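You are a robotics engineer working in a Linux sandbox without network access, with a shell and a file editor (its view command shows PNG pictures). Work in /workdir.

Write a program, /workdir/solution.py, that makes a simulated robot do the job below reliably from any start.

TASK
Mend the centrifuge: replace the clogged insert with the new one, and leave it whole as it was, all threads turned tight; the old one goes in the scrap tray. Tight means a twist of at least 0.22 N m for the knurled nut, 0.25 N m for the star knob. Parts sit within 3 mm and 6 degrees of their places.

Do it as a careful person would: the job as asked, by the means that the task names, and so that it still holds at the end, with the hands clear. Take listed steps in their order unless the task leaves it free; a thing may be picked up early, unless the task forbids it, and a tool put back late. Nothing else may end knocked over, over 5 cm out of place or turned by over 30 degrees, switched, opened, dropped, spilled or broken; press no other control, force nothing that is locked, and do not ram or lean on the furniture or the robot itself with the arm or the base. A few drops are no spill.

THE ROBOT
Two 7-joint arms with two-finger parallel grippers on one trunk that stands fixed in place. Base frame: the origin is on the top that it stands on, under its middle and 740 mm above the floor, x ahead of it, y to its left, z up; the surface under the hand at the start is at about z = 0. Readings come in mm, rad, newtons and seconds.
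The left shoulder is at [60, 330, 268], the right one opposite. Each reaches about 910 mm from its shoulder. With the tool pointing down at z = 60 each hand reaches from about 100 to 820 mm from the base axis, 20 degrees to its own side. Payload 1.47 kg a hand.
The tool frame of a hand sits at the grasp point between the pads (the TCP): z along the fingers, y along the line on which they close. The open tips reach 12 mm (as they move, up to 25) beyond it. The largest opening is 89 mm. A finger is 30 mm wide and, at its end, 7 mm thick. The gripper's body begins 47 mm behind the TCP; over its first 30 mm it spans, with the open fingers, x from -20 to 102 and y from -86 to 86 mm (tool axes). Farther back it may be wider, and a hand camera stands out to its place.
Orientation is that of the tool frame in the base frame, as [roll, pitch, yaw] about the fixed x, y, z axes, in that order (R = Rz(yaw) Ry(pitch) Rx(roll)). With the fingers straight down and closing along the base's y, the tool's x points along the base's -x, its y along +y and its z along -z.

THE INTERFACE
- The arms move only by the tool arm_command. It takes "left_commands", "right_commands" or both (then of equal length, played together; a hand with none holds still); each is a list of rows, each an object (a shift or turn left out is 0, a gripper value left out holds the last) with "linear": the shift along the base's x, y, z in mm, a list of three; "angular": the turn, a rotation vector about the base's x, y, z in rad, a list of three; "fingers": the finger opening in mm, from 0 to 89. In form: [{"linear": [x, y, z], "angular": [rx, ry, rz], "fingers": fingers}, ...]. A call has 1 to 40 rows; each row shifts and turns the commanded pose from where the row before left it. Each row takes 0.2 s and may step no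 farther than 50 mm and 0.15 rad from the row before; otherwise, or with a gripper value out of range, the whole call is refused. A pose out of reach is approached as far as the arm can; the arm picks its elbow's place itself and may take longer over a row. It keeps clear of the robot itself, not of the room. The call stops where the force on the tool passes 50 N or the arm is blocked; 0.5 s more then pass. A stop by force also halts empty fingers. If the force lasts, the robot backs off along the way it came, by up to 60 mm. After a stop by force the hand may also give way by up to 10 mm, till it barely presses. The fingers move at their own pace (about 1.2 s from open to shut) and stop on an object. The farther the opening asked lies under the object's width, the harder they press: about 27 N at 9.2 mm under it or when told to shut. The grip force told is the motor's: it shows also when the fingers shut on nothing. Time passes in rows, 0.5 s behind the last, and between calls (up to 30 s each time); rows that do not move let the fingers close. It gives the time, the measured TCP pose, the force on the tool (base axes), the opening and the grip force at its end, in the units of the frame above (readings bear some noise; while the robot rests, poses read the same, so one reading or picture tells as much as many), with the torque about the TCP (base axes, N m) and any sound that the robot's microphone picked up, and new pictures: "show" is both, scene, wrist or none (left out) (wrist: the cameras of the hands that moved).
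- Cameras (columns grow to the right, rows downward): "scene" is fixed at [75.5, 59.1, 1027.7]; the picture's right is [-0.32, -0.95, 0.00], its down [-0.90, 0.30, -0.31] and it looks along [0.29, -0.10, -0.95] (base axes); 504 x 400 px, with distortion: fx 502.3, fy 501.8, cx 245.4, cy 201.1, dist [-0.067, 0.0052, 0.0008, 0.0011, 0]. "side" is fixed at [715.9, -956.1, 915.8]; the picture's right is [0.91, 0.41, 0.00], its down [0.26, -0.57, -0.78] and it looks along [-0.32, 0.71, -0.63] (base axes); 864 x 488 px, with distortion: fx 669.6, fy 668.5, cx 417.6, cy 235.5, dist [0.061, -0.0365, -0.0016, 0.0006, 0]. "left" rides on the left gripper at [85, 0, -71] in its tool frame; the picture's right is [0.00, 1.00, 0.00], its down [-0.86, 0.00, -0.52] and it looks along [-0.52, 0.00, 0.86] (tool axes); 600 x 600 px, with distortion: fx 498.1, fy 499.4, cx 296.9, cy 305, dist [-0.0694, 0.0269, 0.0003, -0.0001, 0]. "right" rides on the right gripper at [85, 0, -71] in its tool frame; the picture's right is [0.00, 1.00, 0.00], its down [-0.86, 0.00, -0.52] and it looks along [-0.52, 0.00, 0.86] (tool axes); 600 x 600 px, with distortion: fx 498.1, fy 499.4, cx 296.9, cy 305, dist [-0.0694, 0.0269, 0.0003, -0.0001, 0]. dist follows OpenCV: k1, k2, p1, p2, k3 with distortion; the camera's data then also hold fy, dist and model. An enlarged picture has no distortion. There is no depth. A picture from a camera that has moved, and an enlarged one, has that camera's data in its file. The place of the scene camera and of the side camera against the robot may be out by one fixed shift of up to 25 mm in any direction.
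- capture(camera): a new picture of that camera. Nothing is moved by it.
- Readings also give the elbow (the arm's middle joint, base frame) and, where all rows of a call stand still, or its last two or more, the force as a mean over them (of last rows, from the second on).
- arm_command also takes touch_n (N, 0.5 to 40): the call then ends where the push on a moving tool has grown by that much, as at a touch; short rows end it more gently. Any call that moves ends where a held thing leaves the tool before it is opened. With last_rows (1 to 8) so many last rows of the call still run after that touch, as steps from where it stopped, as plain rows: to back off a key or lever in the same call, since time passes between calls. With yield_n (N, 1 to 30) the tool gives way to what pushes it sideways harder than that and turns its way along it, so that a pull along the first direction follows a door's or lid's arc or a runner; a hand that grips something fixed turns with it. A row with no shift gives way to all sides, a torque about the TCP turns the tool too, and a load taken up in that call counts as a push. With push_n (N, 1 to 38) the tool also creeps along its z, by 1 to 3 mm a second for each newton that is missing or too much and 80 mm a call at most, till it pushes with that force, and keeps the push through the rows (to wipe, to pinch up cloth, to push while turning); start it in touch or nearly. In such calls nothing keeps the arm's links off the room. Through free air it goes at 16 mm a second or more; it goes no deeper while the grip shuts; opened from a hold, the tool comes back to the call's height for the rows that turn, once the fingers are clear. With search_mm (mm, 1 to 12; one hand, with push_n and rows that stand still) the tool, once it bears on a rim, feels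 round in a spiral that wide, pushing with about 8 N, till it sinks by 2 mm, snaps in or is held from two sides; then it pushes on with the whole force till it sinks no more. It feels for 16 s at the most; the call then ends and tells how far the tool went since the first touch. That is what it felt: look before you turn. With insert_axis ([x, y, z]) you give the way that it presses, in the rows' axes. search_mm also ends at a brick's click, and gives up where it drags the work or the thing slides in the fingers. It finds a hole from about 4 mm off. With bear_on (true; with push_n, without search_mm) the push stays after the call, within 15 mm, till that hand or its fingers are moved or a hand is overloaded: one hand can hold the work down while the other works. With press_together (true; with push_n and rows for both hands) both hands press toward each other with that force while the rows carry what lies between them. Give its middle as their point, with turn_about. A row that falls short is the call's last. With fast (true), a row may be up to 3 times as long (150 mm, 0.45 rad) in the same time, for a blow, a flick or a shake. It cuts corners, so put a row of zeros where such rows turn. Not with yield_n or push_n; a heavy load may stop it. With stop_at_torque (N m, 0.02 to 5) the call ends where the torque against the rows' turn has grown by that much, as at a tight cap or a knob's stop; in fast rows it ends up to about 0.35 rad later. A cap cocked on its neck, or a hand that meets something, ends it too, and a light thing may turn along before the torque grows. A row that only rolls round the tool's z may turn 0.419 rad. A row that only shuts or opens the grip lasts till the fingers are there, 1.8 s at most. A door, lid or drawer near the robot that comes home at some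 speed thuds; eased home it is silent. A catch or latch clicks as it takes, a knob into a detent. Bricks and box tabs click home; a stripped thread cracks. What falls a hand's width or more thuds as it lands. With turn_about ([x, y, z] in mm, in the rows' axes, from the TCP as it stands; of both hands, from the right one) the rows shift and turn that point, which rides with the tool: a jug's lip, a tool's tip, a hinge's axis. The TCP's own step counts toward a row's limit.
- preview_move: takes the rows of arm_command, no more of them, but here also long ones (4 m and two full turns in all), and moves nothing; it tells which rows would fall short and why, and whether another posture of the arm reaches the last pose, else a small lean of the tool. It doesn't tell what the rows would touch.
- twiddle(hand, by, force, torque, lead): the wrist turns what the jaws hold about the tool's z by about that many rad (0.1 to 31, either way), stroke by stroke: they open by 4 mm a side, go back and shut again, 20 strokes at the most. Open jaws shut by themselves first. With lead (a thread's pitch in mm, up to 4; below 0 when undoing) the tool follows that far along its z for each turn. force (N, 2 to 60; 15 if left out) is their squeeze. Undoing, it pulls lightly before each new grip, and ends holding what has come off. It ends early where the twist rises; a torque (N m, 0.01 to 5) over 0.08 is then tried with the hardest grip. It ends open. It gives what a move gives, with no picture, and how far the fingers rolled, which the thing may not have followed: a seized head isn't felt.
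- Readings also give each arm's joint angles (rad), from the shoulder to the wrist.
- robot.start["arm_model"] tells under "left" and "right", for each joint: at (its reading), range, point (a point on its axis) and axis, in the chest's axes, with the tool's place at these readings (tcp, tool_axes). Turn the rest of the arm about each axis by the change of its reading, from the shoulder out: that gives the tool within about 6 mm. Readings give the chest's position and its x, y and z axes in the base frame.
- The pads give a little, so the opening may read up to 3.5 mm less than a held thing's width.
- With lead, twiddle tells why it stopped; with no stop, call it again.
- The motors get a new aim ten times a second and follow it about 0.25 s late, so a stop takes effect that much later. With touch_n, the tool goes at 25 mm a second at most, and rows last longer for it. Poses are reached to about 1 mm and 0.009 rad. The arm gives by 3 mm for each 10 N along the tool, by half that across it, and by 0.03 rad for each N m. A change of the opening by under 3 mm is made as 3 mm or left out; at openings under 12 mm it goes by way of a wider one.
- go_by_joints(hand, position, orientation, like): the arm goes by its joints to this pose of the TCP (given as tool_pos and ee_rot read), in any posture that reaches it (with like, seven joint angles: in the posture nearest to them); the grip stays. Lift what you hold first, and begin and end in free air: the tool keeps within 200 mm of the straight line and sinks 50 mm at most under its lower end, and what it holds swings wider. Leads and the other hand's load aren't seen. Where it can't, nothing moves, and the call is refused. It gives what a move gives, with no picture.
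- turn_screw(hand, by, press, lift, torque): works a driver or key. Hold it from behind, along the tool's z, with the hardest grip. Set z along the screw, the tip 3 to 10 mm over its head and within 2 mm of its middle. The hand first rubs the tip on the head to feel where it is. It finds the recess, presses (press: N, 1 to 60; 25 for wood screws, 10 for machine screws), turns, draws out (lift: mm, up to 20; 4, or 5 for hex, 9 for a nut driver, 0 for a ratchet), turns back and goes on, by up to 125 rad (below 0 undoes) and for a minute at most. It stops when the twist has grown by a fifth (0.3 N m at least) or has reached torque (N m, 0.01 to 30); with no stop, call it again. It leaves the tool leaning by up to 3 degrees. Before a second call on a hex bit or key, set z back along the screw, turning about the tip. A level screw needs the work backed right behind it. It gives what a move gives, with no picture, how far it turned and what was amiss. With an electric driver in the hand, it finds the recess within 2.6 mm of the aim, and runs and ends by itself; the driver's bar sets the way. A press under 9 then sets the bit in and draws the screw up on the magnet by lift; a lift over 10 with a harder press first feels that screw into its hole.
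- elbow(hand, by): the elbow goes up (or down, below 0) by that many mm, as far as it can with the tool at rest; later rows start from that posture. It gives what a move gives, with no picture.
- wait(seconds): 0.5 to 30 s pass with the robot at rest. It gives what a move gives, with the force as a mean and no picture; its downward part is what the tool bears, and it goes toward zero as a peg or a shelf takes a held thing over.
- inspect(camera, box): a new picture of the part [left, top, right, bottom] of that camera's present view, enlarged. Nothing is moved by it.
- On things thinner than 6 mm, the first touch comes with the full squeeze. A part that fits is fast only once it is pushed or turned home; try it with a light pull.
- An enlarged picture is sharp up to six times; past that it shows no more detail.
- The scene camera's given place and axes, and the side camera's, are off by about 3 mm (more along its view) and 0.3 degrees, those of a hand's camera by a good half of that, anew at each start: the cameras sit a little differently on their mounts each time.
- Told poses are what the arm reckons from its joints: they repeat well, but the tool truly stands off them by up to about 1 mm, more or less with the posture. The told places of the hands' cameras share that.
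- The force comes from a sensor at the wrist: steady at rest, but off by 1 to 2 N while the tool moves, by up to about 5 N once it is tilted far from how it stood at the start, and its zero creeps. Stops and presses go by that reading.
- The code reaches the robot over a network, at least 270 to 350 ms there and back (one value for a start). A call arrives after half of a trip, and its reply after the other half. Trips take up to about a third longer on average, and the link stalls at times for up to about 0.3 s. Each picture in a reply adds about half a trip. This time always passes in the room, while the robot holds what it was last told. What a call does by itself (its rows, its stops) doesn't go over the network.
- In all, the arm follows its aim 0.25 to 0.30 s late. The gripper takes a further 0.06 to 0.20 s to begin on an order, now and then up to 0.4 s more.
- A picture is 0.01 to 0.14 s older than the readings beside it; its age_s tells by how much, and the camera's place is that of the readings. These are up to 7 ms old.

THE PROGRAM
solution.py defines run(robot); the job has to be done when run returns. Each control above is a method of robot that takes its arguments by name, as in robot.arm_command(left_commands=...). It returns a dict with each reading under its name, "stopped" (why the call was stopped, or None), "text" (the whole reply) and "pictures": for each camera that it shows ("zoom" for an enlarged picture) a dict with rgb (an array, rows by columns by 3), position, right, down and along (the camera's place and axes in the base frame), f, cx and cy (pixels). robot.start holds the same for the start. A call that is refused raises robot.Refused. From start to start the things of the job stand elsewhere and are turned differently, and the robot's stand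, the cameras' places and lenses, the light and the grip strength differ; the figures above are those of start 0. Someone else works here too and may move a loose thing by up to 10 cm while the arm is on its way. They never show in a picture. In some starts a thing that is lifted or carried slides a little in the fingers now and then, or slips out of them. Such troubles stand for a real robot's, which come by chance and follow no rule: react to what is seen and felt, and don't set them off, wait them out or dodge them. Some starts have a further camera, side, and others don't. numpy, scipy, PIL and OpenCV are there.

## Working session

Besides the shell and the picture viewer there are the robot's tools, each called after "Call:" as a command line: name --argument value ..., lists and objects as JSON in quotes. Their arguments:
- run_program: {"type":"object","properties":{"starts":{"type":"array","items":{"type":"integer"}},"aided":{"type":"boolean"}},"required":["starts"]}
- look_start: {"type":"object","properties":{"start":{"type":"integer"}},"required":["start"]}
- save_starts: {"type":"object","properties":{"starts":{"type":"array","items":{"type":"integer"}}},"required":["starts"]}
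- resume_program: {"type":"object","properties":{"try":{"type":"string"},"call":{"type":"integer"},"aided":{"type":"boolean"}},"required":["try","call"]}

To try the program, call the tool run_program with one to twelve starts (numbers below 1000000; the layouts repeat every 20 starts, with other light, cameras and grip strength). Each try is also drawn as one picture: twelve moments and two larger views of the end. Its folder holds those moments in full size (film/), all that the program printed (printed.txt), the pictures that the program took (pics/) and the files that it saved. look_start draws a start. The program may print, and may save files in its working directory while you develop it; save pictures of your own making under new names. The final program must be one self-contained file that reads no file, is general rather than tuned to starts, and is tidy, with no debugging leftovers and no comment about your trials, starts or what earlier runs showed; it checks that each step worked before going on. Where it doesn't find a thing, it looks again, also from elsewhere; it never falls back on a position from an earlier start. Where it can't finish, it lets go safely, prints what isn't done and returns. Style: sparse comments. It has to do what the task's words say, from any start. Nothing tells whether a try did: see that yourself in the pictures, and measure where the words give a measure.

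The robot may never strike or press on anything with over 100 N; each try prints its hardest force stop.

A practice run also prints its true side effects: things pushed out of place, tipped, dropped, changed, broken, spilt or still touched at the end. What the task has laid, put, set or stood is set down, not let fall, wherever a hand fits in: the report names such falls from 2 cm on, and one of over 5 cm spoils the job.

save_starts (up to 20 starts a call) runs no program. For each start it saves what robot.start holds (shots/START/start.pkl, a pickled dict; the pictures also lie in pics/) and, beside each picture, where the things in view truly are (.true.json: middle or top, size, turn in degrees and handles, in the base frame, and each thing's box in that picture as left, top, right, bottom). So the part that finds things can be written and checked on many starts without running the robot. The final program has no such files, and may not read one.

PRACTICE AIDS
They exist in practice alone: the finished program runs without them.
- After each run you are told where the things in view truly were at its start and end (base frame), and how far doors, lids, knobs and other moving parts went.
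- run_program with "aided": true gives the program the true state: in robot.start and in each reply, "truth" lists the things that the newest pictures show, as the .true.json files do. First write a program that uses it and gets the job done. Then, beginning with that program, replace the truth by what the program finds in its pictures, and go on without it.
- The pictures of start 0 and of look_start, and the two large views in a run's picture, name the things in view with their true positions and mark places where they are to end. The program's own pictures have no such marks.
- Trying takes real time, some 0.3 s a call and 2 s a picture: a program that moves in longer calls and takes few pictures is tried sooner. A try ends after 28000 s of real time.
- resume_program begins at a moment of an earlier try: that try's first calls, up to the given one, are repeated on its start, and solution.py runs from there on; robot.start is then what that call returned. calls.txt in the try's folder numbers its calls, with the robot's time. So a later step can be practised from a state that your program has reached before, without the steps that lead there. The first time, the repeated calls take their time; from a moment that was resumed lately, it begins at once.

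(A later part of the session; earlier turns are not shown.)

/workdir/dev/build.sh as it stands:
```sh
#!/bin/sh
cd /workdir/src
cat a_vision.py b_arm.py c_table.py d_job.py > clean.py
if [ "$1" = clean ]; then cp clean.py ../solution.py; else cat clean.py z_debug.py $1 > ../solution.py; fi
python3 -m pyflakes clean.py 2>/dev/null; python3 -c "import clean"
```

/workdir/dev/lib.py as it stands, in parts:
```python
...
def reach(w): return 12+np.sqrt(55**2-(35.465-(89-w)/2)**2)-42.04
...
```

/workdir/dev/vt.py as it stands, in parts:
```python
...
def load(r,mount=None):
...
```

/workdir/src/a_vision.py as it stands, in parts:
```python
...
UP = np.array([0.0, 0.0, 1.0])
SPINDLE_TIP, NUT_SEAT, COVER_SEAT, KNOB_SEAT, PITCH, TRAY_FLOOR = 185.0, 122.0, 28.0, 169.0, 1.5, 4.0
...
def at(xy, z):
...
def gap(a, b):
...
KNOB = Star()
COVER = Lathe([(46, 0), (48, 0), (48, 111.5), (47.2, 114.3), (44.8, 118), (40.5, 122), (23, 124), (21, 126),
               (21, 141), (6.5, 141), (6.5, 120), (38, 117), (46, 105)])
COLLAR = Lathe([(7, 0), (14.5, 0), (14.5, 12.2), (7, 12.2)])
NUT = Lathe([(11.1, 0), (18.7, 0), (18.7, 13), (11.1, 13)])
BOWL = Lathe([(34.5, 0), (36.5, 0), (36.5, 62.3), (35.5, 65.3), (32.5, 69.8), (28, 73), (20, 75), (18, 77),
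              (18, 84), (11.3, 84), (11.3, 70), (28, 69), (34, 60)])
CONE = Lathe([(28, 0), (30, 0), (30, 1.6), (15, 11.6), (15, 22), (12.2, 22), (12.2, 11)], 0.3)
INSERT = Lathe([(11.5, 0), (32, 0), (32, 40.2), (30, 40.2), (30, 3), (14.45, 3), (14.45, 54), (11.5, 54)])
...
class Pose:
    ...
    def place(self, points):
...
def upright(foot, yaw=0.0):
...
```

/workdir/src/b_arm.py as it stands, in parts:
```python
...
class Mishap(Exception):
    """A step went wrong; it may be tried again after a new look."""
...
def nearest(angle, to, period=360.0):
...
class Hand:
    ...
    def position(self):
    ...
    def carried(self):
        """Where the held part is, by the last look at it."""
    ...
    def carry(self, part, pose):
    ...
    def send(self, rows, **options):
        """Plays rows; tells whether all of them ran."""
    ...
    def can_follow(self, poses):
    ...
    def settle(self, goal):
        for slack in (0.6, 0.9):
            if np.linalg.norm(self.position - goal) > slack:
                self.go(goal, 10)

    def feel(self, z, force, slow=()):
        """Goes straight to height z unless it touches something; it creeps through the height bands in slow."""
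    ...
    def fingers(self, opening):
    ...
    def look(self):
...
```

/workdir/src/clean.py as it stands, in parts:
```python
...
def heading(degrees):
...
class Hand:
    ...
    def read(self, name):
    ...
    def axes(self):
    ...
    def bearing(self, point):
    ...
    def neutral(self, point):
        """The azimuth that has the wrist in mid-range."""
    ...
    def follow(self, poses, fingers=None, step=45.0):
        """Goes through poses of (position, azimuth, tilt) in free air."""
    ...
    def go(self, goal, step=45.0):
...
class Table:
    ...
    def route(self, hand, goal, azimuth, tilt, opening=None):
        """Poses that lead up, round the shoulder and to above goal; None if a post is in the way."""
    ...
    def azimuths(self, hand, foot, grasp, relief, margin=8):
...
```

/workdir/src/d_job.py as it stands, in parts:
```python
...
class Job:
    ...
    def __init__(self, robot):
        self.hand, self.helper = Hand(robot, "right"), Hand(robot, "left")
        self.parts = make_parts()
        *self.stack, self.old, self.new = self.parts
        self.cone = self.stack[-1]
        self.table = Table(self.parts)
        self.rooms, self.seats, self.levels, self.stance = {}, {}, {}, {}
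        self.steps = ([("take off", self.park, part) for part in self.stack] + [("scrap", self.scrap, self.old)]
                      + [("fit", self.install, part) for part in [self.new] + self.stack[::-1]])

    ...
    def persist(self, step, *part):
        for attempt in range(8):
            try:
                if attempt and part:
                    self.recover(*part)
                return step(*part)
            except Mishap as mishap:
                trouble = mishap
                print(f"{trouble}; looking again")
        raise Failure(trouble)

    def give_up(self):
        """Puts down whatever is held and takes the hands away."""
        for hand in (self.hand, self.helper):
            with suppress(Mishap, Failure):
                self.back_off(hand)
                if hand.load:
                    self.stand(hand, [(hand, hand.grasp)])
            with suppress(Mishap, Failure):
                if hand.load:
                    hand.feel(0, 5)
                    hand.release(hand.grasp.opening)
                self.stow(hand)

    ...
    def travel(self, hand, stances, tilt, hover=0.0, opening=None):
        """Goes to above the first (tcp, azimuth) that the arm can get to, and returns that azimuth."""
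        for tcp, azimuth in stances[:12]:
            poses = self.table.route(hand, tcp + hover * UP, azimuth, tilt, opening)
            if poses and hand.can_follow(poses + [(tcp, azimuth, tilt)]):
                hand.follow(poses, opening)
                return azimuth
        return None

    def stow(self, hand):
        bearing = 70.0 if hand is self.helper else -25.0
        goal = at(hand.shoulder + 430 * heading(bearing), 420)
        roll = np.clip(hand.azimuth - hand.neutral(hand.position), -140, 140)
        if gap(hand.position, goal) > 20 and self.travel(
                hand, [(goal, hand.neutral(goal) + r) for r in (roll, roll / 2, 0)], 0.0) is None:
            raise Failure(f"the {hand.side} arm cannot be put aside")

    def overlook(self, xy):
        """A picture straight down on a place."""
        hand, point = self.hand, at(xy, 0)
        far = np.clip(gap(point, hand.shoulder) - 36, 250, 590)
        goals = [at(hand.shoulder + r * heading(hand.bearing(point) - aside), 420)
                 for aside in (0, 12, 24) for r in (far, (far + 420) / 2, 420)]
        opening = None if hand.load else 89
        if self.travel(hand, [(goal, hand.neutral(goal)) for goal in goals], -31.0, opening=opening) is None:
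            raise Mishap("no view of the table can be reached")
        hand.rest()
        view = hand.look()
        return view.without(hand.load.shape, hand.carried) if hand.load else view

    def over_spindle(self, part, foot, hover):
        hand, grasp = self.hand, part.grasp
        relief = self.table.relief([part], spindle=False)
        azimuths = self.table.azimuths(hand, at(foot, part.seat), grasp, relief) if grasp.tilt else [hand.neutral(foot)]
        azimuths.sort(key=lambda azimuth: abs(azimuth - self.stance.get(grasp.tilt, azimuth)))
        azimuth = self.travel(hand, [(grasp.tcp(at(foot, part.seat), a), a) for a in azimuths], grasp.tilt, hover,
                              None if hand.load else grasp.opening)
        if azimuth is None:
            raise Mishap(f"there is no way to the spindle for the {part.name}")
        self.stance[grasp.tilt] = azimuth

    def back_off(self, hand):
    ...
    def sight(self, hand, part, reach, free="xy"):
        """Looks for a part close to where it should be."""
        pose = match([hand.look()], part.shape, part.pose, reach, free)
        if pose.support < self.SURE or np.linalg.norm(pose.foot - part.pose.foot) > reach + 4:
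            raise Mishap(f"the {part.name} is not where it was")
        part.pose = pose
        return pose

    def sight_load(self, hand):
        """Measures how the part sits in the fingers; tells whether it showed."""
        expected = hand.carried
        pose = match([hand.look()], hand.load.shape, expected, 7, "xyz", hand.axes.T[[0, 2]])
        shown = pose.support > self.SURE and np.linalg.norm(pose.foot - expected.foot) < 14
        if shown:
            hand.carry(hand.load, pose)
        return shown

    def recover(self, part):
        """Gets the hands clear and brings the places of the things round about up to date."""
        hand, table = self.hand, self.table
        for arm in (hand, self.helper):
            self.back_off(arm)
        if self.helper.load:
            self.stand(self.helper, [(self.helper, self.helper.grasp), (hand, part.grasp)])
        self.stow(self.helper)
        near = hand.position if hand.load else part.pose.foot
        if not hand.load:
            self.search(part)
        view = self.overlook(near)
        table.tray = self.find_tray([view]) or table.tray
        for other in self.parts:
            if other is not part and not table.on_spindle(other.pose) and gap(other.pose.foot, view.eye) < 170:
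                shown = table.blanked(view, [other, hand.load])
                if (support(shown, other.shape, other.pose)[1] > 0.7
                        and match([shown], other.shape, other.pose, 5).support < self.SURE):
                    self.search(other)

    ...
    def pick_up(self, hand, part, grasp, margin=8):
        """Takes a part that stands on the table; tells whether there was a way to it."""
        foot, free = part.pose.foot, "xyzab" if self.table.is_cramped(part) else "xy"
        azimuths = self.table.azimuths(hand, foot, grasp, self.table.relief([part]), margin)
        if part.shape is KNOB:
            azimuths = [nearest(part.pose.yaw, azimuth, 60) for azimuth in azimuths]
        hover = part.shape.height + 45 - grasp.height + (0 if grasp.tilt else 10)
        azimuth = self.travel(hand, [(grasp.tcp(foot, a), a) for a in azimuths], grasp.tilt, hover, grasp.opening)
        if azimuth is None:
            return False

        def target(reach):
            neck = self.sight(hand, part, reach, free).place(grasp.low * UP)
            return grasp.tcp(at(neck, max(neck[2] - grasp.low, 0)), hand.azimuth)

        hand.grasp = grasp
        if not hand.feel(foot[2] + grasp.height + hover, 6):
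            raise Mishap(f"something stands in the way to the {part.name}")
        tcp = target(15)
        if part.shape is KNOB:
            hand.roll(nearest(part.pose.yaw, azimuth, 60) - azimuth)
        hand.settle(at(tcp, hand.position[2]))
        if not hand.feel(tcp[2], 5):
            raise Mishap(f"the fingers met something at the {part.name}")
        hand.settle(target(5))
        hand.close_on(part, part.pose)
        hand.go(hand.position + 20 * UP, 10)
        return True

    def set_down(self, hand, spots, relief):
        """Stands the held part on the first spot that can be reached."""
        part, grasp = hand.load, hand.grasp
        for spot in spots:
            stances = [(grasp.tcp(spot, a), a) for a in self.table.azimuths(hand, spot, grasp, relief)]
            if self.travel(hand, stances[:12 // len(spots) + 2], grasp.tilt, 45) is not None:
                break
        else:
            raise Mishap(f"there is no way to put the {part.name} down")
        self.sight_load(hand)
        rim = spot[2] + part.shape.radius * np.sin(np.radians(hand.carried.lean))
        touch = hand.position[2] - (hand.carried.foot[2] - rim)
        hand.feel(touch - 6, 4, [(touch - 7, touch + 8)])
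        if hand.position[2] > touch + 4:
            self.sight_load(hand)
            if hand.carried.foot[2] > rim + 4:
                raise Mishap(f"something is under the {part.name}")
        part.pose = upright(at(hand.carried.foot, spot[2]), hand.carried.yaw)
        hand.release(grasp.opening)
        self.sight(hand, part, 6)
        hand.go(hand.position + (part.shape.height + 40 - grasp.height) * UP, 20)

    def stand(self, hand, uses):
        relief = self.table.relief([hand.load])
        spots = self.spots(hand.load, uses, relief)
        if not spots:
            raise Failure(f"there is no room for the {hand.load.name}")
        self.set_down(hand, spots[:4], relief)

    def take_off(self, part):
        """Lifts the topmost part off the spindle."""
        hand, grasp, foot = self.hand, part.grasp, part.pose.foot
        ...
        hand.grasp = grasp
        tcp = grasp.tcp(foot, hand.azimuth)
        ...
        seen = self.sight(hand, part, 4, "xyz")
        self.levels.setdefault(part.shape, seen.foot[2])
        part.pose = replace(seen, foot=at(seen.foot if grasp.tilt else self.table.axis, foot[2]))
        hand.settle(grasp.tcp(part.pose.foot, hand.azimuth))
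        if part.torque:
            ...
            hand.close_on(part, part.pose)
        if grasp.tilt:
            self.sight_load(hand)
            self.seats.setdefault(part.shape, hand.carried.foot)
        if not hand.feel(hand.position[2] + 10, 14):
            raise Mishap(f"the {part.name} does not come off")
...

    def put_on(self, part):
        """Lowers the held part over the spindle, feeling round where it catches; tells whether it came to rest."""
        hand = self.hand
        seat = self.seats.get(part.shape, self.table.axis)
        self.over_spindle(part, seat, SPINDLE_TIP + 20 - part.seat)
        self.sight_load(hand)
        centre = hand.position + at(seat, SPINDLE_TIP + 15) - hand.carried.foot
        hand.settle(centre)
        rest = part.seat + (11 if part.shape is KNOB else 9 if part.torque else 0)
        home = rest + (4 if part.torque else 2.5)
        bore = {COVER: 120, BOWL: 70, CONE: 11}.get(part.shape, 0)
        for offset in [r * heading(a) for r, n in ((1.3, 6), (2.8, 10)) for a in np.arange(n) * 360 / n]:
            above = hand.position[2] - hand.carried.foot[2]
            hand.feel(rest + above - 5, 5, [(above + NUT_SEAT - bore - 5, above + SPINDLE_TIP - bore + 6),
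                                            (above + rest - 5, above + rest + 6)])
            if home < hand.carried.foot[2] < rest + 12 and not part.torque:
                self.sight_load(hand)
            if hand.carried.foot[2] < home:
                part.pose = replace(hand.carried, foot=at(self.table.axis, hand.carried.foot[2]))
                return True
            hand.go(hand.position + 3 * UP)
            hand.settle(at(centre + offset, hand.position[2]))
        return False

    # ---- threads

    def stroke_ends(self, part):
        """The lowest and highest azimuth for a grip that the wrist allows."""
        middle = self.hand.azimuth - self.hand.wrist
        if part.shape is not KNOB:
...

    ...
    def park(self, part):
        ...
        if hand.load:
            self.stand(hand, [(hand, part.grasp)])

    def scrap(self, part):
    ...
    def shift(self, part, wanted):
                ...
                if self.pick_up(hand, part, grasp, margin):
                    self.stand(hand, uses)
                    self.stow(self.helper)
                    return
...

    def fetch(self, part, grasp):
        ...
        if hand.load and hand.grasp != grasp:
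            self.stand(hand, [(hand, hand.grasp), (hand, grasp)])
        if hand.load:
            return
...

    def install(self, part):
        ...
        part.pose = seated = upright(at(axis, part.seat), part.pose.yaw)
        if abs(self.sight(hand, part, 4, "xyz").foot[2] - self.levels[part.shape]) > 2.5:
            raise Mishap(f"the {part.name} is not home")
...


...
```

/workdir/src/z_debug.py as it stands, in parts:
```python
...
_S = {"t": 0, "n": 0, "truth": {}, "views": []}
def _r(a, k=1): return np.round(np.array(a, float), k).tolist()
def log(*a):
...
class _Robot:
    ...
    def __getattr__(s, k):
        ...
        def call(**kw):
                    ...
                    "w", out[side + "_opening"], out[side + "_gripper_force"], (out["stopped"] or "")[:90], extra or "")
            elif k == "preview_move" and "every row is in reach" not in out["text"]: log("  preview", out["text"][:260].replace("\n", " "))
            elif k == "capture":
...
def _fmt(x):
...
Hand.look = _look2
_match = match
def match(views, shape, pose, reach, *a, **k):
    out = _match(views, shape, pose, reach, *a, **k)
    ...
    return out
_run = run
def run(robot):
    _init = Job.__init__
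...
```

```bash
cd /workdir; ls runs | tail -14 | tr '\n' ' '; for s in 27 28; do awk '/> put_on thrust/,/[<!] put_on/' runs/016_start$s/log.txt | cut -c1-170 | head -24; echo; done; awk '/> put_on separator/,/[<!] put_on/' runs/016_start28/log.txt | grep -v "<go<put_on" | cut -c1-170 | head -24
```

```text
015_start3 016_start27 016_start28 016_start29 016_start31 016_start32 016_start33 016_start34 016_start35 016_start36 016_start37 016_start38 016_start39 017_start10 800 #365 > put_on thrust collar
804 #367   r send<follow<travel 15 [319.6, -51.0, 231.6] q7 -4 F [0.8, -0.9, -0.3] Tz 0.01 w 28.9 28.1  
804 #367 < travel right 0.0 70.0 None = -132.9
804 #368    sight_load COLLAR P([319.02, -51.99, 203.93] y-30 l0 s0.86) d [0.17, -0.98, -0.87]
804 #368       truth thrust collar err [-1.0, -1.0, -1.0]
806 #369   r send<follow<go 2 [320.8, -49.6, 227.8] q7 -4 F [0.9, -0.5, -0.1] Tz 0.01 w 28.9 28.0  
809 #370   r send<feel<put_on 40 [320.5, -49.8, 208.0] q7 -4 F [0.7, -0.8, -0.1] Tz 0.0 w 28.9 28.2 stopped in row 10 (right hand): the force on the tool changed by as mu
810 #371   r send<follow<go 2 [320.6, -49.5, 211.8] q7 -4 F [0.3, -0.7, -0.3] Tz 0.01 w 28.9 28.4  
811 #372   r send<follow<go 2 [321.4, -49.3, 211.5] q7 -4 F [0.6, -0.6, -0.4] Tz 0.01 w 28.9 27.8  
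813 #373   r send<feel<put_on 37 [321.3, -49.7, 209.1] q7 -4 F [0.5, -0.9, -0.1] Tz 0.02 w 28.9 27.7 stopped in row 4 (right hand): the force on the tool changed by as mu
814 #374   r send<follow<go 2 [322.5, -49.0, 212.0] q7 -4 F [0.8, -0.6, -0.1] Tz 0.01 w 28.9 27.8  
816 #375   r send<follow<go 2 [320.6, -48.7, 212.0] q7 -4 F [0.7, -0.8, -0.3] Tz 0.01 w 28.9 27.8  
817 #376   r send<feel<put_on 37 [320.6, -49.0, 208.9] q7 -4 F [0.2, -1.1, 0.5] Tz 0.02 w 28.9 27.5 stopped in row 5 (right hand): the force on the tool changed by as muc
819 #377   r send<follow<go 2 [320.5, -48.9, 212.1] q7 -4 F [0.5, -0.5, -0.3] Tz 0.01 w 28.9 27.9  
820 #378   r send<follow<go 2 [320.5, -49.0, 211.9] q7 -4 F [0.7, -0.6, -0.4] Tz 0.02 w 28.9 28.0  
822 #379   r send<feel<put_on 37 [320.5, -49.0, 208.7] q7 -4 F [0.2, -1.5, 0.5] Tz 0.02 w 28.9 28.5 stopped in row 5 (right hand): the force on the tool changed by as muc
823 #380   r send<follow<go 2 [320.3, -48.5, 212.1] q7 -4 F [0.9, -0.6, -0.6] Tz 0.01 w 28.9 28.3  
824 #381   r send<follow<go 2 [319.1, -50.0, 212.5] q7 -4 F [0.5, -0.4, -0.4] Tz 0.02 w 28.9 27.4  
832 #382   r send<feel<put_on 38 [319.7, -49.9, 161.9] q7 -3 F [1.7, -1.0, 0.7] Tz 0.02 w 28.9 27.9 stopped in row 37 (right hand): the force on the tool changed by as mu
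832 #382 < put_on = True

864 #385 > put_on thrust collar
868 #387   r send<follow<travel 12 [370.0, -99.2, 241.0] q7 -16 F [0.3, 0.3, -0.7] Tz -0.01 w 28.8 28.0  
868 #387 < travel right 0.0 70.0 None = -143.4
868 #388    sight_load COLLAR P([369.63, -100.06, 213.14] y-59 l0 s0.86) d [-0.22, -0.57, -0.76]
868 #388       truth thrust collar err [-0.4, -1.1, -0.8]
870 #389   r send<follow<go 3 [370.1, -99.1, 227.5] q7 -16 F [0.1, 0.0, -0.6] Tz -0.02 w 28.8 27.6  
874 #390   r send<feel<put_on 40 [370.2, -99.1, 209.2] q7 -16 F [0.1, -0.1, -0.5] Tz -0.01 w 28.8 27.7 stopped in row 10 (right hand): the force on the tool changed by as
875 #391   r send<follow<go 2 [370.5, -99.3, 212.1] q7 -16 F [0.3, 0.2, -0.9] Tz 0.0 w 28.8 28.1  
876 #392   r send<follow<go 2 [371.9, -98.7, 213.1] q7 -16 F [0.2, 0.1, -0.9] Tz -0.01 w 28.8 27.8  
878 #393   r send<follow<go 2 [371.5, -99.4, 211.4] q7 -16 F [0.2, 0.1, -0.7] Tz -0.01 w 28.8 28.5  
879 #394   r send<feel<put_on 37 [371.2, -99.8, 209.5] q7 -16 F [-0.1, -0.2, 0.0] Tz -0.01 w 28.8 28.1 stopped in row 4 (right hand): the force on the tool changed by as 
880 #395   r send<follow<go 2 [371.6, -98.6, 212.4] q7 -16 F [0.2, 0.1, -0.6] Tz -0.01 w 28.8 27.8  
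882 #396   r send<follow<go 2 [371.5, -98.6, 212.3] q7 -16 F [0.3, 0.3, -0.8] Tz 0.0 w 28.8 28.6  
884 #397   r send<feel<put_on 37 [370.8, -99.0, 209.6] q7 -16 F [-0.4, -0.3, -0.4] Tz -0.01 w 28.8 28.1 stopped in row 5 (right hand): the force on the tool changed by as
885 #398   r send<follow<go 2 [371.0, -99.0, 213.0] q7 -16 F [0.2, 0.1, -0.8] Tz 0.0 w 28.8 27.5  
886 #399   r send<follow<go 2 [370.5, -97.7, 212.4] q7 -16 F [0.2, 0.3, -1.0] Tz -0.01 w 28.8 28.3  
888 #400   r send<follow<go 2 [369.1, -98.0, 213.5] q7 -16 F [0.1, 0.0, -0.9] Tz -0.01 w 28.8 27.8  
890 #401   r send<feel<put_on 38 [369.2, -98.4, 210.2] q7 -16 F [0.6, -1.3, 0.2] Tz 0.0 w 28.8 28.0 stopped in row 6 (right hand): the force on the tool changed by as muc
891 #402   r send<follow<go 2 [369.3, -98.4, 212.8] q7 -16 F [0.2, 0.1, -0.8] Tz 0.0 w 28.8 27.9  
892 #403   r send<follow<go 2 [369.2, -98.4, 212.8] q7 -16 F [0.3, 0.3, -0.8] Tz 0.0 w 28.8 28.4  
894 #404   r send<feel<put_on 38 [369.5, -99.2, 208.9] q7 -16 F [0.1, -0.7, -0.2] Tz 0.0 w 28.8 28.3 stopped in row 5 (right hand): the force on the tool changed by as mu
896 #405   r send<follow<go 2 [368.7, -98.8, 212.1] q7 -16 F [0.5, 0.0, -0.9] Tz 0.0 w 28.8 27.9  
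897 #406   r send<follow<go 2 [370.3, -100.5, 212.6] q7 -16 F [0.1, 0.2, -1.0] Tz 0.0 w 28.8 28.0  
905 #407   r send<feel<put_on 38 [370.0, -100.3, 162.0] q7 -14 F [0.0, -0.2, 0.3] Tz 0.0 w 28.8 27.9 stopped in row 37 (right hand): the force on the tool changed by as m

605 #268 > put_on separator cone
609 #270   r send<follow<travel 12 [372.5, -106.4, 245.4] q7 48 F [0.6, 0.5, 0.2] Tz 0.09 w 29.2 28.0  
609 #270 < travel right 45 120.0 None = -248.3
609 #271    sight_load CONE P([371.72, -105.18, 204.26] y-45 l0 s0.91) d [2.25, -4.68, -0.34]
609 #271       truth separator cone err [0.7, -2.2, 0.3]
611 #272   r send<follow<go 2 [369.5, -100.5, 241.2] q7 49 F [0.6, 0.6, 0.1] Tz 0.09 w 29.2 27.4  
621 #273   r send<feel<put_on 40 [369.6, -100.1, 166.7] q7 43 F [0.8, 0.5, 0.0] Tz 0.1 w 29.2 27.6 stopped in row 40 (right hand): the force on the tool changed by as muc
622 #274   r send<follow<go 2 [369.8, -100.1, 170.2] q7 43 F [0.8, 0.9, 0.1] Tz 0.12 w 29.2 27.6  
623 #275   r send<follow<go 2 [371.6, -100.7, 170.1] q7 44 F [0.6, 0.7, -0.1] Tz 0.1 w 29.2 27.9  
625 #276   r send<feel<put_on 25 [371.5, -102.1, 164.3] q7 43 F [0.4, 0.3, 0.9] Tz 0.11 w 29.2 27.6 stopped in row 6 (right hand): the force on the tool changed by as muc
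627 #277   r send<follow<go 2 [371.2, -101.0, 167.6] q7 44 F [0.8, 0.7, 0.2] Tz 0.12 w 29.2 28.1  
628 #278   r send<follow<go 2 [370.7, -99.6, 167.3] q7 44 F [0.9, 0.5, 0.1] Tz 0.12 w 29.2 27.8  
630 #279   r send<feel<put_on 23 [370.8, -99.8, 165.8] q7 44 F [0.9, 0.3, 0.5] Tz 0.14 w 29.2 28.3 stopped in row 3 (right hand): the force on the tool changed by as much
631 #280   r send<follow<go 2 [370.7, -99.9, 169.1] q7 44 F [1.1, 0.7, -0.1] Tz 0.14 w 29.2 28.2  
632 #281   r send<follow<go 2 [369.9, -99.2, 168.7] q7 44 F [1.0, 0.5, 0.1] Tz 0.12 w 29.2 27.7  
634 #282   r send<feel<put_on 24 [369.9, -99.0, 165.6] q7 44 F [0.7, 0.5, 0.3] Tz 0.1 w 29.2 27.9 stopped in row 4 (right hand): the force on the tool changed by as much 
635 #283   r send<follow<go 2 [370.0, -99.1, 169.3] q7 44 F [0.8, 0.6, -0.2] Tz 0.11 w 29.2 28.0  
636 #284   r send<follow<go 2 [369.4, -101.0, 168.8] q7 43 F [0.9, 0.7, 0.0] Tz 0.13 w 29.2 28.1  
640 #285   r send<feel<put_on 24 [370.2, -102.1, 156.7] q7 43 F [3.0, -0.4, -0.3] Tz 0.1 w 29.2 27.4 stopped in row 11 (right hand): the force on the tool changed by as m
641 #286   r send<follow<go 2 [370.2, -102.1, 159.1] q7 43 F [4.4, -2.2, -0.9] Tz 0.1 w 29.2 27.7  
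642 #287   r send<follow<go 2 [370.3, -102.0, 159.4] q7 43 F [4.0, -1.9, 0.0] Tz 0.09 w 29.2 27.6  
647 #288   r send<feel<put_on 18 [370.6, -102.9, 127.6] q7 43 F [1.2, 0.0, 0.4] Tz 0.08 w 29.2 28.0 stopped in row 16 (right hand): the force on the tool changed by as mu
647 #288 < put_on = True
```

```bash
cd /workdir; cat src/z_exp.py; grep -n "did not arrive" runs/016_start37/log.txt | head -3; grep -n -B12 -m1 "did not arrive" runs/016_start37/log.txt | cut -c1-230; cat > src/z_exp.py <<'EOF'


def run(robot):
    r = _Robot(robot)
    h = Hand(r, "right")
    def show(tag):
        wrist = h.position - 247 * h.axes[:, 2]
        out = np.cross(heading(h.bearing(wrist)), UP) @ (h.read("elbow") - h.shoulder)
        print(tag, "t", h.reading["t"], "tcp", _r(h.position), "elbow", _r(h.read("elbow"), 0), "out %.0f" % out, "q", _r(np.degrees(h.read("joint angles")), 0), h.reading["stopped"])
    def el(by):
        try:
            h.reading = robot.elbow(hand="right", by=by); show("elbow %d" % by)
            print([l for l in h.reading["text"].split("\n") if not l.startswith(("left", "right", "chest", "t:"))])
        except robot.Refused as e: print("refused", e)
    show("start")
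    el(150)
    p = np.array([420, -150, 400.0])
    h.follow([(p, h.neutral(p), 0)]); show("upright")
    for roll in (-100, 100):
        h.follow([(p, h.neutral(p) + roll, 0)])
        h.follow([(p - 150 * UP, h.neutral(p) + roll, 45)]); show("tilted")
        h.follow([(p, h.neutral(p) + roll, 0)])
        h.follow([(p, h.neutral(p), 0)]); show("upright")
        el(150)
        el(150)
        h.go(p + [10, 0, 0]); show("after")
EOF
dev/build.sh z_exp.py
```

```text
def _exp(self):
    h=self.hand; self.stow(self.helper)
    def show(tag):
        r=h.reading
        print(tag, h.position, np.degrees(h.read("joint angles")).round(0), r["right_elbow"], [l[:200] for l in r["text"].split("\n") if not l.startswith(("left_","right_","chest","t:"))])
    h.follow([(np.array([270.,0,300]),h.neutral(np.array([270.,0,0])),0.0)],60); show("a")
    for xy,az in (((150,100),-176.8),((150,100),-161.8),((150,100),-191),((150,100),-130),((150,100),-100),((140,40),-176),((140,40),-130),((140,40),-100),((140,40),-60)):
        try:
            h.follow([(at(xy,300),az,0.0)]); h.follow([(at(xy,140),az,0.0)]); show(f"{xy} {az} hover")
            print("  preview", h.robot.preview_move(right_commands=[{"linear":[0,0,-110]}])["text"][:200])
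            h.feel(30,5); show("  down")
            h.go(at(xy,300))
        except Mishap as e: show("  "+str(e)); h.feel(300,20)
        h.follow([(np.array([270.,0,300]),h.neutral(np.array([270.,0,0])),0.0)])
    print(h.robot.start["arm_model"]["right"])
Job.run=_exp
431:777 #314 ! pick_up the right arm did not arrive
432:777 #314 ! fetch the right arm did not arrive
433:777 #314 ! install the right arm did not arrive
419-766 #306 > fetch knurled nut
420-766 #306 > pick_up right knurled nut
421-770 #308   r send<follow<travel 14 [150.1, 99.4, 138.4] q7 92 F [-0.3, 0.5, -0.4] Tz 0.01 w 59.8 0.0  
422-770 #308 < travel right 0.0 41.1 60 = -176.8
423-772 #309   r send<feel<pick_up 4 [150.5, 98.7, 123.0] q7 107 F [-0.2, 0.2, -0.5] Tz 0.01 w 59.8 0.1  
424-772 #310    sight NUT P([149.89, 99.12, 0.0] y20 l0 s0.80) d [0.21, 0.28, 0.0]
425-772 #310       truth knurled nut err [-0.1, -0.9, -0.5]
426-774 #311   r send<follow<go 2 [149.5, 98.7, 122.9] q7 107 F [-0.7, 0.4, -0.4] Tz 0.01 w 59.8 0.0  
427-775 #312   r send<feel<pick_up 5 [149.5, 98.8, 122.0] q7 107 F [-0.3, 0.4, -0.4] Tz 0.01 w 59.8 0.0  
428-775 #313    sight NUT P([149.71, 98.89, 0.0] y20 l0 s0.81) d [-0.18, -0.23, 0.0]
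429-775 #313       truth knurled nut err [-0.3, -1.1, -0.5]
430-777 #314   r send<follow<go 11 [149.5, 97.8, 119.8] q7 109 F [-0.1, 0.3, -0.4] Tz 0.01 w 59.8 0.1  
431:777 #314 ! pick_up the right arm did not arrive
```

Call:
run_program --starts '[0]' --aided true

```text
start 0: the program ran to its end; ended at 38 s after 16 calls; force stops 0; side effects: none; picture: runs/018_start0/film.png
truly, at the start (base frame, mm): new insert middle [356.0, 94.0, 27.0], turned 122.0 degrees; outer cover middle [370.0, -50.0, 99.0], turned -90.0 degrees; star knob middle [370.0, -50.0, 180.0], turned -90.0 degrees; scrap tray top [283.0, -279.0, 4.0], turned -51.0 degrees; leaflet middle [618.0, 104.0, 133.0], turned -73.0 degrees; scrap tray middle [283.0, -279.0, 15.0], turned -51.0 degrees
truly, at the end (base frame, mm): new insert middle [356.0, 94.0, 27.0], turned 122.0 degrees; outer cover middle [370.0, -50.0, 99.0], turned -90.0 degrees; star knob middle [370.0, -50.0, 180.0], turned -90.0 degrees; scrap tray top [283.0, -279.0, 4.0], turned -51.0 degrees; leaflet middle [618.0, 104.0, 133.0], turned -73.0 degrees; scrap tray middle [283.0, -279.0, 15.0], turned -51.0 degrees
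start t 0.0 tcp [335.5, -201.7, 376.7] elbow [26.0, -476.0, 525.0] out 118 q [68.0, -39.0, -27.0, 121.0, -17.0, 94.0, -135.0] None
elbow 150 t 1.4 tcp [335.5, -201.6, 376.6] elbow [-23.0, -416.0, 541.0] out 43 q [41.0, -34.0, -11.0, 122.0, -6.0, 91.0, -148.0] None
[]
upright t 6.5 tcp [419.3, -149.7, 401.1] elbow [41.0, -326.0, 565.0] out -12 q [15.0, -13.0, 10.0, 102.0, 2.0, 91.0, -2.0] None
tilted t 12.4 tcp [420.8, -150.5, 250.5] elbow [68.0, -329.0, 566.0] out -1 q [3.0, -8.0, 1.0, 130.0, 45.0, 77.0, 58.0] None
upright t 18.4 tcp [419.6, -150.2, 399.4] elbow [41.0, -326.0, 565.0] out -12 q [15.0, -13.0, 10.0, 103.0, 2.0, 91.0, -2.0] None
elbow 150 t 19.6 tcp [419.5, -150.1, 399.5] elbow [41.0, -326.0, 565.0] out -12 q [15.0, -13.0, 10.0, 103.0, 2.0, 91.0, -2.0] None
[]
elbow 150 t 20.8 tcp [419.5, -150.1, 399.5] elbow [41.0, -326.0, 565.0] out -12 q [15.0, -13.0, 10.0, 103.0, 2.0, 91.0, -2.0] None
[]
after t 22.0 tcp [430.1, -149.6, 399.7] elbow [51.0, -323.0, 565.0] out -10 q [15.0, -11.0, 10.0, 101.0, 2.0, 91.0, -2.0] None
tilted t 28.0 tcp [420.4, -150.1, 249.8] elbow [50.0, -313.0, 565.0] out -18 q [26.0, -10.0, 23.0, 131.0, -42.0, 74.0, -61.0] None
upright t 33.9 tcp [419.8, -149.0, 399.4] elbow [41.0, -324.0, 565.0] out -14 q [14.0, -13.0, 11.0, 102.0, 3.0, 91.0, -2.0] None
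elbow 150 t 35.1 tcp [419.8, -149.0, 399.4] elbow [41.0, -324.0, 565.0] out -14 q [14.0, -13.0, 11.0, 102.0, 3.0, 91.0, -3.0] None
[]
elbow 150 t 36.3 tcp [419.8, -149.0, 399.4] elbow [41.0, -324.0, 565.0] out -14 q [14.0, -13.0, 11.0, 102.0, 3.0, 91.0, -3.0] None
[]
after t 37.5 tcp [430.1, -150.4, 400.2] elbow [50.0, -322.0, 565.0] out -11 q [13.0, -11.0, 11.0, 100.0, 2.0, 91.0, -3.0] None
```

```bash
cd /workdir; cp src/b_arm.py dev/old/b_arm_016.py; cp src/d_job.py dev/old/d_job_016.py; python3 - <<'EOF'
import re
def sub(path, old, new):
    s = open(path).read(); assert s.count(old) == 1, (path, old, s.count(old)); open(path, "w").write(s.replace(old, new))
B, D, Z = "src/b_arm.py", "src/d_job.py", "src/z_debug.py"
sub(B, '''        for slack in (0.6, 0.9):
            if np.linalg.norm(self.position - goal) > slack:
                self.go(goal, 10)
''', '''        """A fine correction that gives up where it meets something."""
        for slack in (0.6, 0.9):
            way = goal - self.position
            count = int(np.linalg.norm(way) / 5) + 1
            if np.linalg.norm(way) > slack and not self.send([{"linear": (way / count).tolist()}] * count + [{}], touch_n=5):
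                return

    def raise_elbow(self):
        """Slanted grasps leave the elbow swung out, which costs reach."""
        aside = heading(self.bearing(self.position - 247 * self.axes[:, 2]) + 90)
        if abs(aside @ (self.read("elbow") - self.shoulder)) > 60:
            with suppress(self.robot.Refused):
                self.reading = self.robot.elbow(hand=self.side, by=150)
''')
sub(D, '''        self.rooms, self.seats, self.levels, self.stance = {}, {}, {}, {}
''', '''        self.rooms, self.seats, self.azimuths = {}, {}, {}
        self.stance, self.failed = (np.zeros(3), 0.0), []
''')
sub(D, '''        for attempt in range(8):
''', '''        self.failed = []
        for attempt in range(10):
''')
sub(D, '''                trouble = mishap
''', '''                trouble = mishap
                self.failed.append(self.stance)
''')
sub(D, '''        """Goes to above the first (tcp, azimuth) that the arm can get to, and returns that azimuth."""
        for tcp, azimuth in stances[:12]:
            poses = self.table.route(hand, tcp + hover * UP, azimuth, tilt, opening)
            if poses and hand.can_follow(poses + [(tcp, azimuth, tilt)]):
                hand.follow(poses, opening)
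                return azimuth
        return None
''', '''        """Goes to above the first (tcp, azimuth) that the arm can get to; tells whether there was one."""
        def failures(stance):
            return sum(gap(tcp, stance[0]) < 40 and abs(azimuth - stance[1]) < 40 for tcp, azimuth in self.failed) // 2

        for tcp, azimuth in sorted(stances, key=failures)[:12]:
            poses = self.table.route(hand, tcp + hover * UP, azimuth, tilt, opening)
            if poses and hand.can_follow(poses + [(tcp, azimuth, tilt)]):
                self.stance = tcp, azimuth
                hand.follow(poses, opening)
                if tilt <= 0:
                    hand.raise_elbow()
                return True
        return False
''')
sub(D, '''        if gap(hand.position, goal) > 20 and self.travel(
                hand, [(goal, hand.neutral(goal) + r) for r in (roll, roll / 2, 0)], 0.0) is None:
''', '''        stances = [(goal, hand.neutral(goal) + r) for r in (roll, roll / 2, 0)]
        if gap(hand.position, goal) > 20 and not self.travel(hand, stances, 0.0):
''')
sub(D, '''        if self.travel(hand, [(goal, hand.neutral(goal)) for goal in goals], -31.0, opening=opening) is None:
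''', '''        if not self.travel(hand, [(goal, hand.neutral(goal)) for goal in goals], -31.0, opening=opening):
''')
sub(D, '''        azimuths.sort(key=lambda azimuth: abs(azimuth - self.stance.get(grasp.tilt, azimuth)))
        azimuth = self.travel(hand, [(grasp.tcp(at(foot, part.seat), a), a) for a in azimuths], grasp.tilt, hover,
                              None if hand.load else grasp.opening)
        if azimuth is None:
            raise Mishap(f"there is no way to the spindle for the {part.name}")
        self.stance[grasp.tilt] = azimuth
''', '''        azimuths.sort(key=lambda azimuth: abs(azimuth - self.azimuths.get(grasp.tilt, azimuth)))
        stances = [(grasp.tcp(at(foot, part.seat), a), a) for a in azimuths]
        if not self.travel(hand, stances, grasp.tilt, hover, None if hand.load else grasp.opening):
            raise Mishap(f"there is no way to the spindle for the {part.name}")
        self.azimuths.setdefault(grasp.tilt, hand.azimuth)
''')
sub(D, '''        pose = match([hand.look()], part.shape, part.pose, reach, free)
        if pose.support < self.SURE or np.linalg.norm(pose.foot - part.pose.foot) > reach + 4:
            raise Mishap(f"the {part.name} is not where it was")
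        part.pose = pose
        return pose

    def sight_load(self, hand):
        """Measures how the part sits in the fingers; tells whether it showed."""
        expected = hand.carried
        pose = match([hand.look()], hand.load.shape, expected, 7, "xyz", hand.axes.T[[0, 2]])
        shown = pose.support > self.SURE and np.linalg.norm(pose.foot - expected.foot) < 14
        if shown:
            hand.carry(hand.load, pose)
        return shown
''', '''        pose = match([hand.look()], part.shape, part.pose, reach, "xyz" if free == "xy" and hand.tilt > 10 else free)
        if pose.support < self.SURE or np.linalg.norm(pose.foot - part.pose.foot) > reach + 4:
            raise Mishap(f"the {part.name} is not where it was")
        if free == "xy":
            pose.foot[2] = part.pose.foot[2]
        part.pose = pose
        return pose

    def sight_load(self, hand):
        """Measures how the part sits in the fingers. One that has swung needs another tilt to stand upright."""
        part, grasp = hand.load, hand.grasp
        pose = match_held(hand.look(), part.shape, hand.carried, grasp.low + 4)
        if pose.support > self.SURE:
            hand.carry(part, pose)
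        tilt = np.clip(np.degrees(np.arctan2(-hand.hold.axes[0, 2], -hand.hold.axes[2, 2])), -35, 50)
        if abs(tilt - grasp.tilt) > 8:
            hand.grasp = replace(grasp, tilt=float(tilt))
            raise Mishap(f"the {part.name} has swung in the fingers")
''')
sub(D, '''        azimuth = self.travel(hand, [(grasp.tcp(foot, a), a) for a in azimuths], grasp.tilt, hover, grasp.opening)
        if azimuth is None:
            return False
''', '''        if not self.travel(hand, [(grasp.tcp(foot, a), a) for a in azimuths], grasp.tilt, hover, grasp.opening):
            return False
''')
sub(D, '''            hand.roll(nearest(part.pose.yaw, azimuth, 60) - azimuth)
''', '''            hand.roll(nearest(part.pose.yaw, hand.azimuth, 60) - hand.azimuth)
''')
sub(D, '''            if self.travel(hand, stances[:12 // len(spots) + 2], grasp.tilt, 45) is not None:
''', '''            if self.travel(hand, stances[:12 // len(spots) + 2], grasp.tilt, 45):
''')
sub(D, '''    def stand(self, hand, uses):
        relief = self.table.relief([hand.load])
        spots = self.spots(hand.load, uses, relief)
''', '''    def stand(self, hand, wanted):
        """Stands the held part where the working hand can take it again with the wanted grasp."""
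        relief = self.table.relief([hand.load])
        spots = self.spots(hand.load, {(hand, hand.grasp), (self.hand, wanted)}, relief)
''')
sub(D, '''                    self.stand(hand, [(hand, hand.grasp)])
''', '''                    self.stand(hand, hand.load.grasp)
''')
sub(D, '''self.stand(self.helper, [(self.helper, self.helper.grasp), (hand, part.grasp)])''', '''self.stand(self.helper, part.grasp)''')
sub(D, '''        if hand.load:
            self.stand(hand, [(hand, part.grasp)])
''', '''        if hand.load:
            self.stand(hand, part.grasp)
''')
sub(D, '''                    self.stand(hand, uses)
''', '''                    self.stand(hand, wanted)
''')
sub(D, '''            self.stand(hand, [(hand, hand.grasp), (hand, grasp)])
''', '''            self.stand(hand, grasp)
''')
sub(D, '''            self.stand(hand, [(hand, part.grasp)])
            raise''', '''            self.stand(hand, part.grasp)
            raise''')
sub(D, '''        self.levels.setdefault(part.shape, seen.foot[2])
''', '''        self.seats.setdefault(part.shape, seen.foot)
''')
sub(D, '''        if grasp.tilt:
            self.sight_load(hand)
            self.seats.setdefault(part.shape, hand.carried.foot)
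''', '')
sub(D, '''self.levels[part.shape]''', '''self.seats[part.shape][2]''')
s = open(D).read()
a, b = s.index("    def put_on("), s.index("    # ---- threads")
s = s[:a] + '''    def put_on(self, part):
        """Lowers the held part over the spindle, feeling round where it catches; tells whether it came to rest."""
        hand, seat = self.hand, self.seats[part.shape]
        self.over_spindle(part, seat, SPINDLE_TIP + 20 - part.seat)
        self.sight_load(hand)
        hand.settle(hand.position + at(seat, SPINDLE_TIP + 15) - hand.carried.foot)
        rest = part.seat + (11 if part.shape is KNOB else 9 if part.torque else 0)
        home = rest + (4 if part.torque else 2.5)
        bore = {COVER: 120, BOWL: 70, CONE: 11}.get(part.shape, 0)
        deepest, offsets = hand.position + 10 * UP, []
        while True:
            above = hand.position[2] - hand.carried.foot[2]
            hand.feel(rest + above - 5, 5, [(above + NUT_SEAT - bore - 5, above + SPINDLE_TIP - bore + 6),
                                            (above + rest - 5, above + rest + 6)])
            if home < hand.carried.foot[2] < rest + 12 and not part.torque:
                self.sight_load(hand)
            if hand.carried.foot[2] < home:
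                part.pose = replace(hand.carried, foot=at(self.table.axis, hand.carried.foot[2]))
                return True
            if hand.position[2] < deepest[2] - 1:
                deepest = hand.position
                offsets = [r * heading(a) for r, n in ((1.3, 5), (2.8, 8)) for a in np.arange(n) * 720 / n + 360 / n * (np.arange(n) >= n / 2) * (n % 2 == 0)]
            elif offsets:
                hand.go(hand.position + 3 * UP)
                hand.settle(at(deepest + offsets.pop(0), hand.position[2]))
            else:
                return False

''' + s[b:]
s = s.replace('''[r * heading(a) for r, n in ((1.3, 5), (2.8, 8)) for a in np.arange(n) * 720 / n + 360 / n * (np.arange(n) >= n / 2) * (n % 2 == 0)]''',
 '''[r * heading(720 * k / n) for r, n in ((1.3, 5), (2.8, 9)) for k in range(n)]''')
open(D, "w").write(s)
s = open(Z).read()
a, b = s.index("_match = match\n"), s.index("_run = run\n")
s = s[:a] + '''def _fit_logger(f, held):
    def g(views, shape, pose, *a, **k):
        out = f(views, shape, pose, *a, **k)
        who = _sys._getframe(1).f_code.co_name
        if who.startswith("sight"):
            log("  ", who, _fmt(shape), _fmt(out), "d", _r(out.foot - pose.foot, 2))
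            names = {KNOB: "knob", COVER: "outer", COLLAR: "collar", NUT: "nut", BOWL: "rotor", CONE: "cone", INSERT: "insert"}
            mid = out.place(shape.height / 2 * UP)
            ts = [(np.linalg.norm(np.array(t["centre"]) - mid), n, t) for n, t in _S["truth"].items() if names.get(shape, "?") in n]
            if ts:
                _, n, t = min(ts, key=lambda x: x[0]); log("      truth", n, "err", _r(mid - np.array(t["centre"])))
            _S["views"][-1]["fits"].append((_sys._getframe(2).f_code.co_name, who, _fmt(shape), pose.foot, pose.axes, out.foot, out.axes, out.support))
        return out
    return g
match, match_held = _fit_logger(match, False), _fit_logger(match_held, True)
''' + s[b:]
s = s.replace('''            elif k == "preview_move" and''', '''            elif k == "elbow": log("  elbow", out[kw["hand"] + "_elbow"], out[kw["hand"] + "_tool_pos"])
            elif k == "preview_move" and''')
open(Z, "w").write(s)
EOF
dev/build.sh; grep -n "self.stand(\|\.travel(" src/d_job.py | cut -c1-150
```

```text
49:                    self.stand(hand, hand.load.grasp)
78:        if gap(hand.position, goal) > 20 and not self.travel(hand, stances, 0.0):
88:        if not self.travel(hand, [(goal, hand.neutral(goal)) for goal in goals], -31.0, opening=opening):
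100:        if not self.travel(hand, stances, grasp.tilt, hover, None if hand.load else grasp.opening):
228:            self.stand(self.helper, part.grasp)
274:        if not self.travel(hand, [(grasp.tcp(foot, a), a) for a in azimuths], grasp.tilt, hover, grasp.opening):
300:            if self.travel(hand, stances[:12 // len(spots) + 2], grasp.tilt, 45):
448:            self.stand(hand, part.grasp)
472:                    self.stand(hand, wanted)
481:            self.stand(hand, grasp)
497:            self.stand(hand, part.grasp)
```

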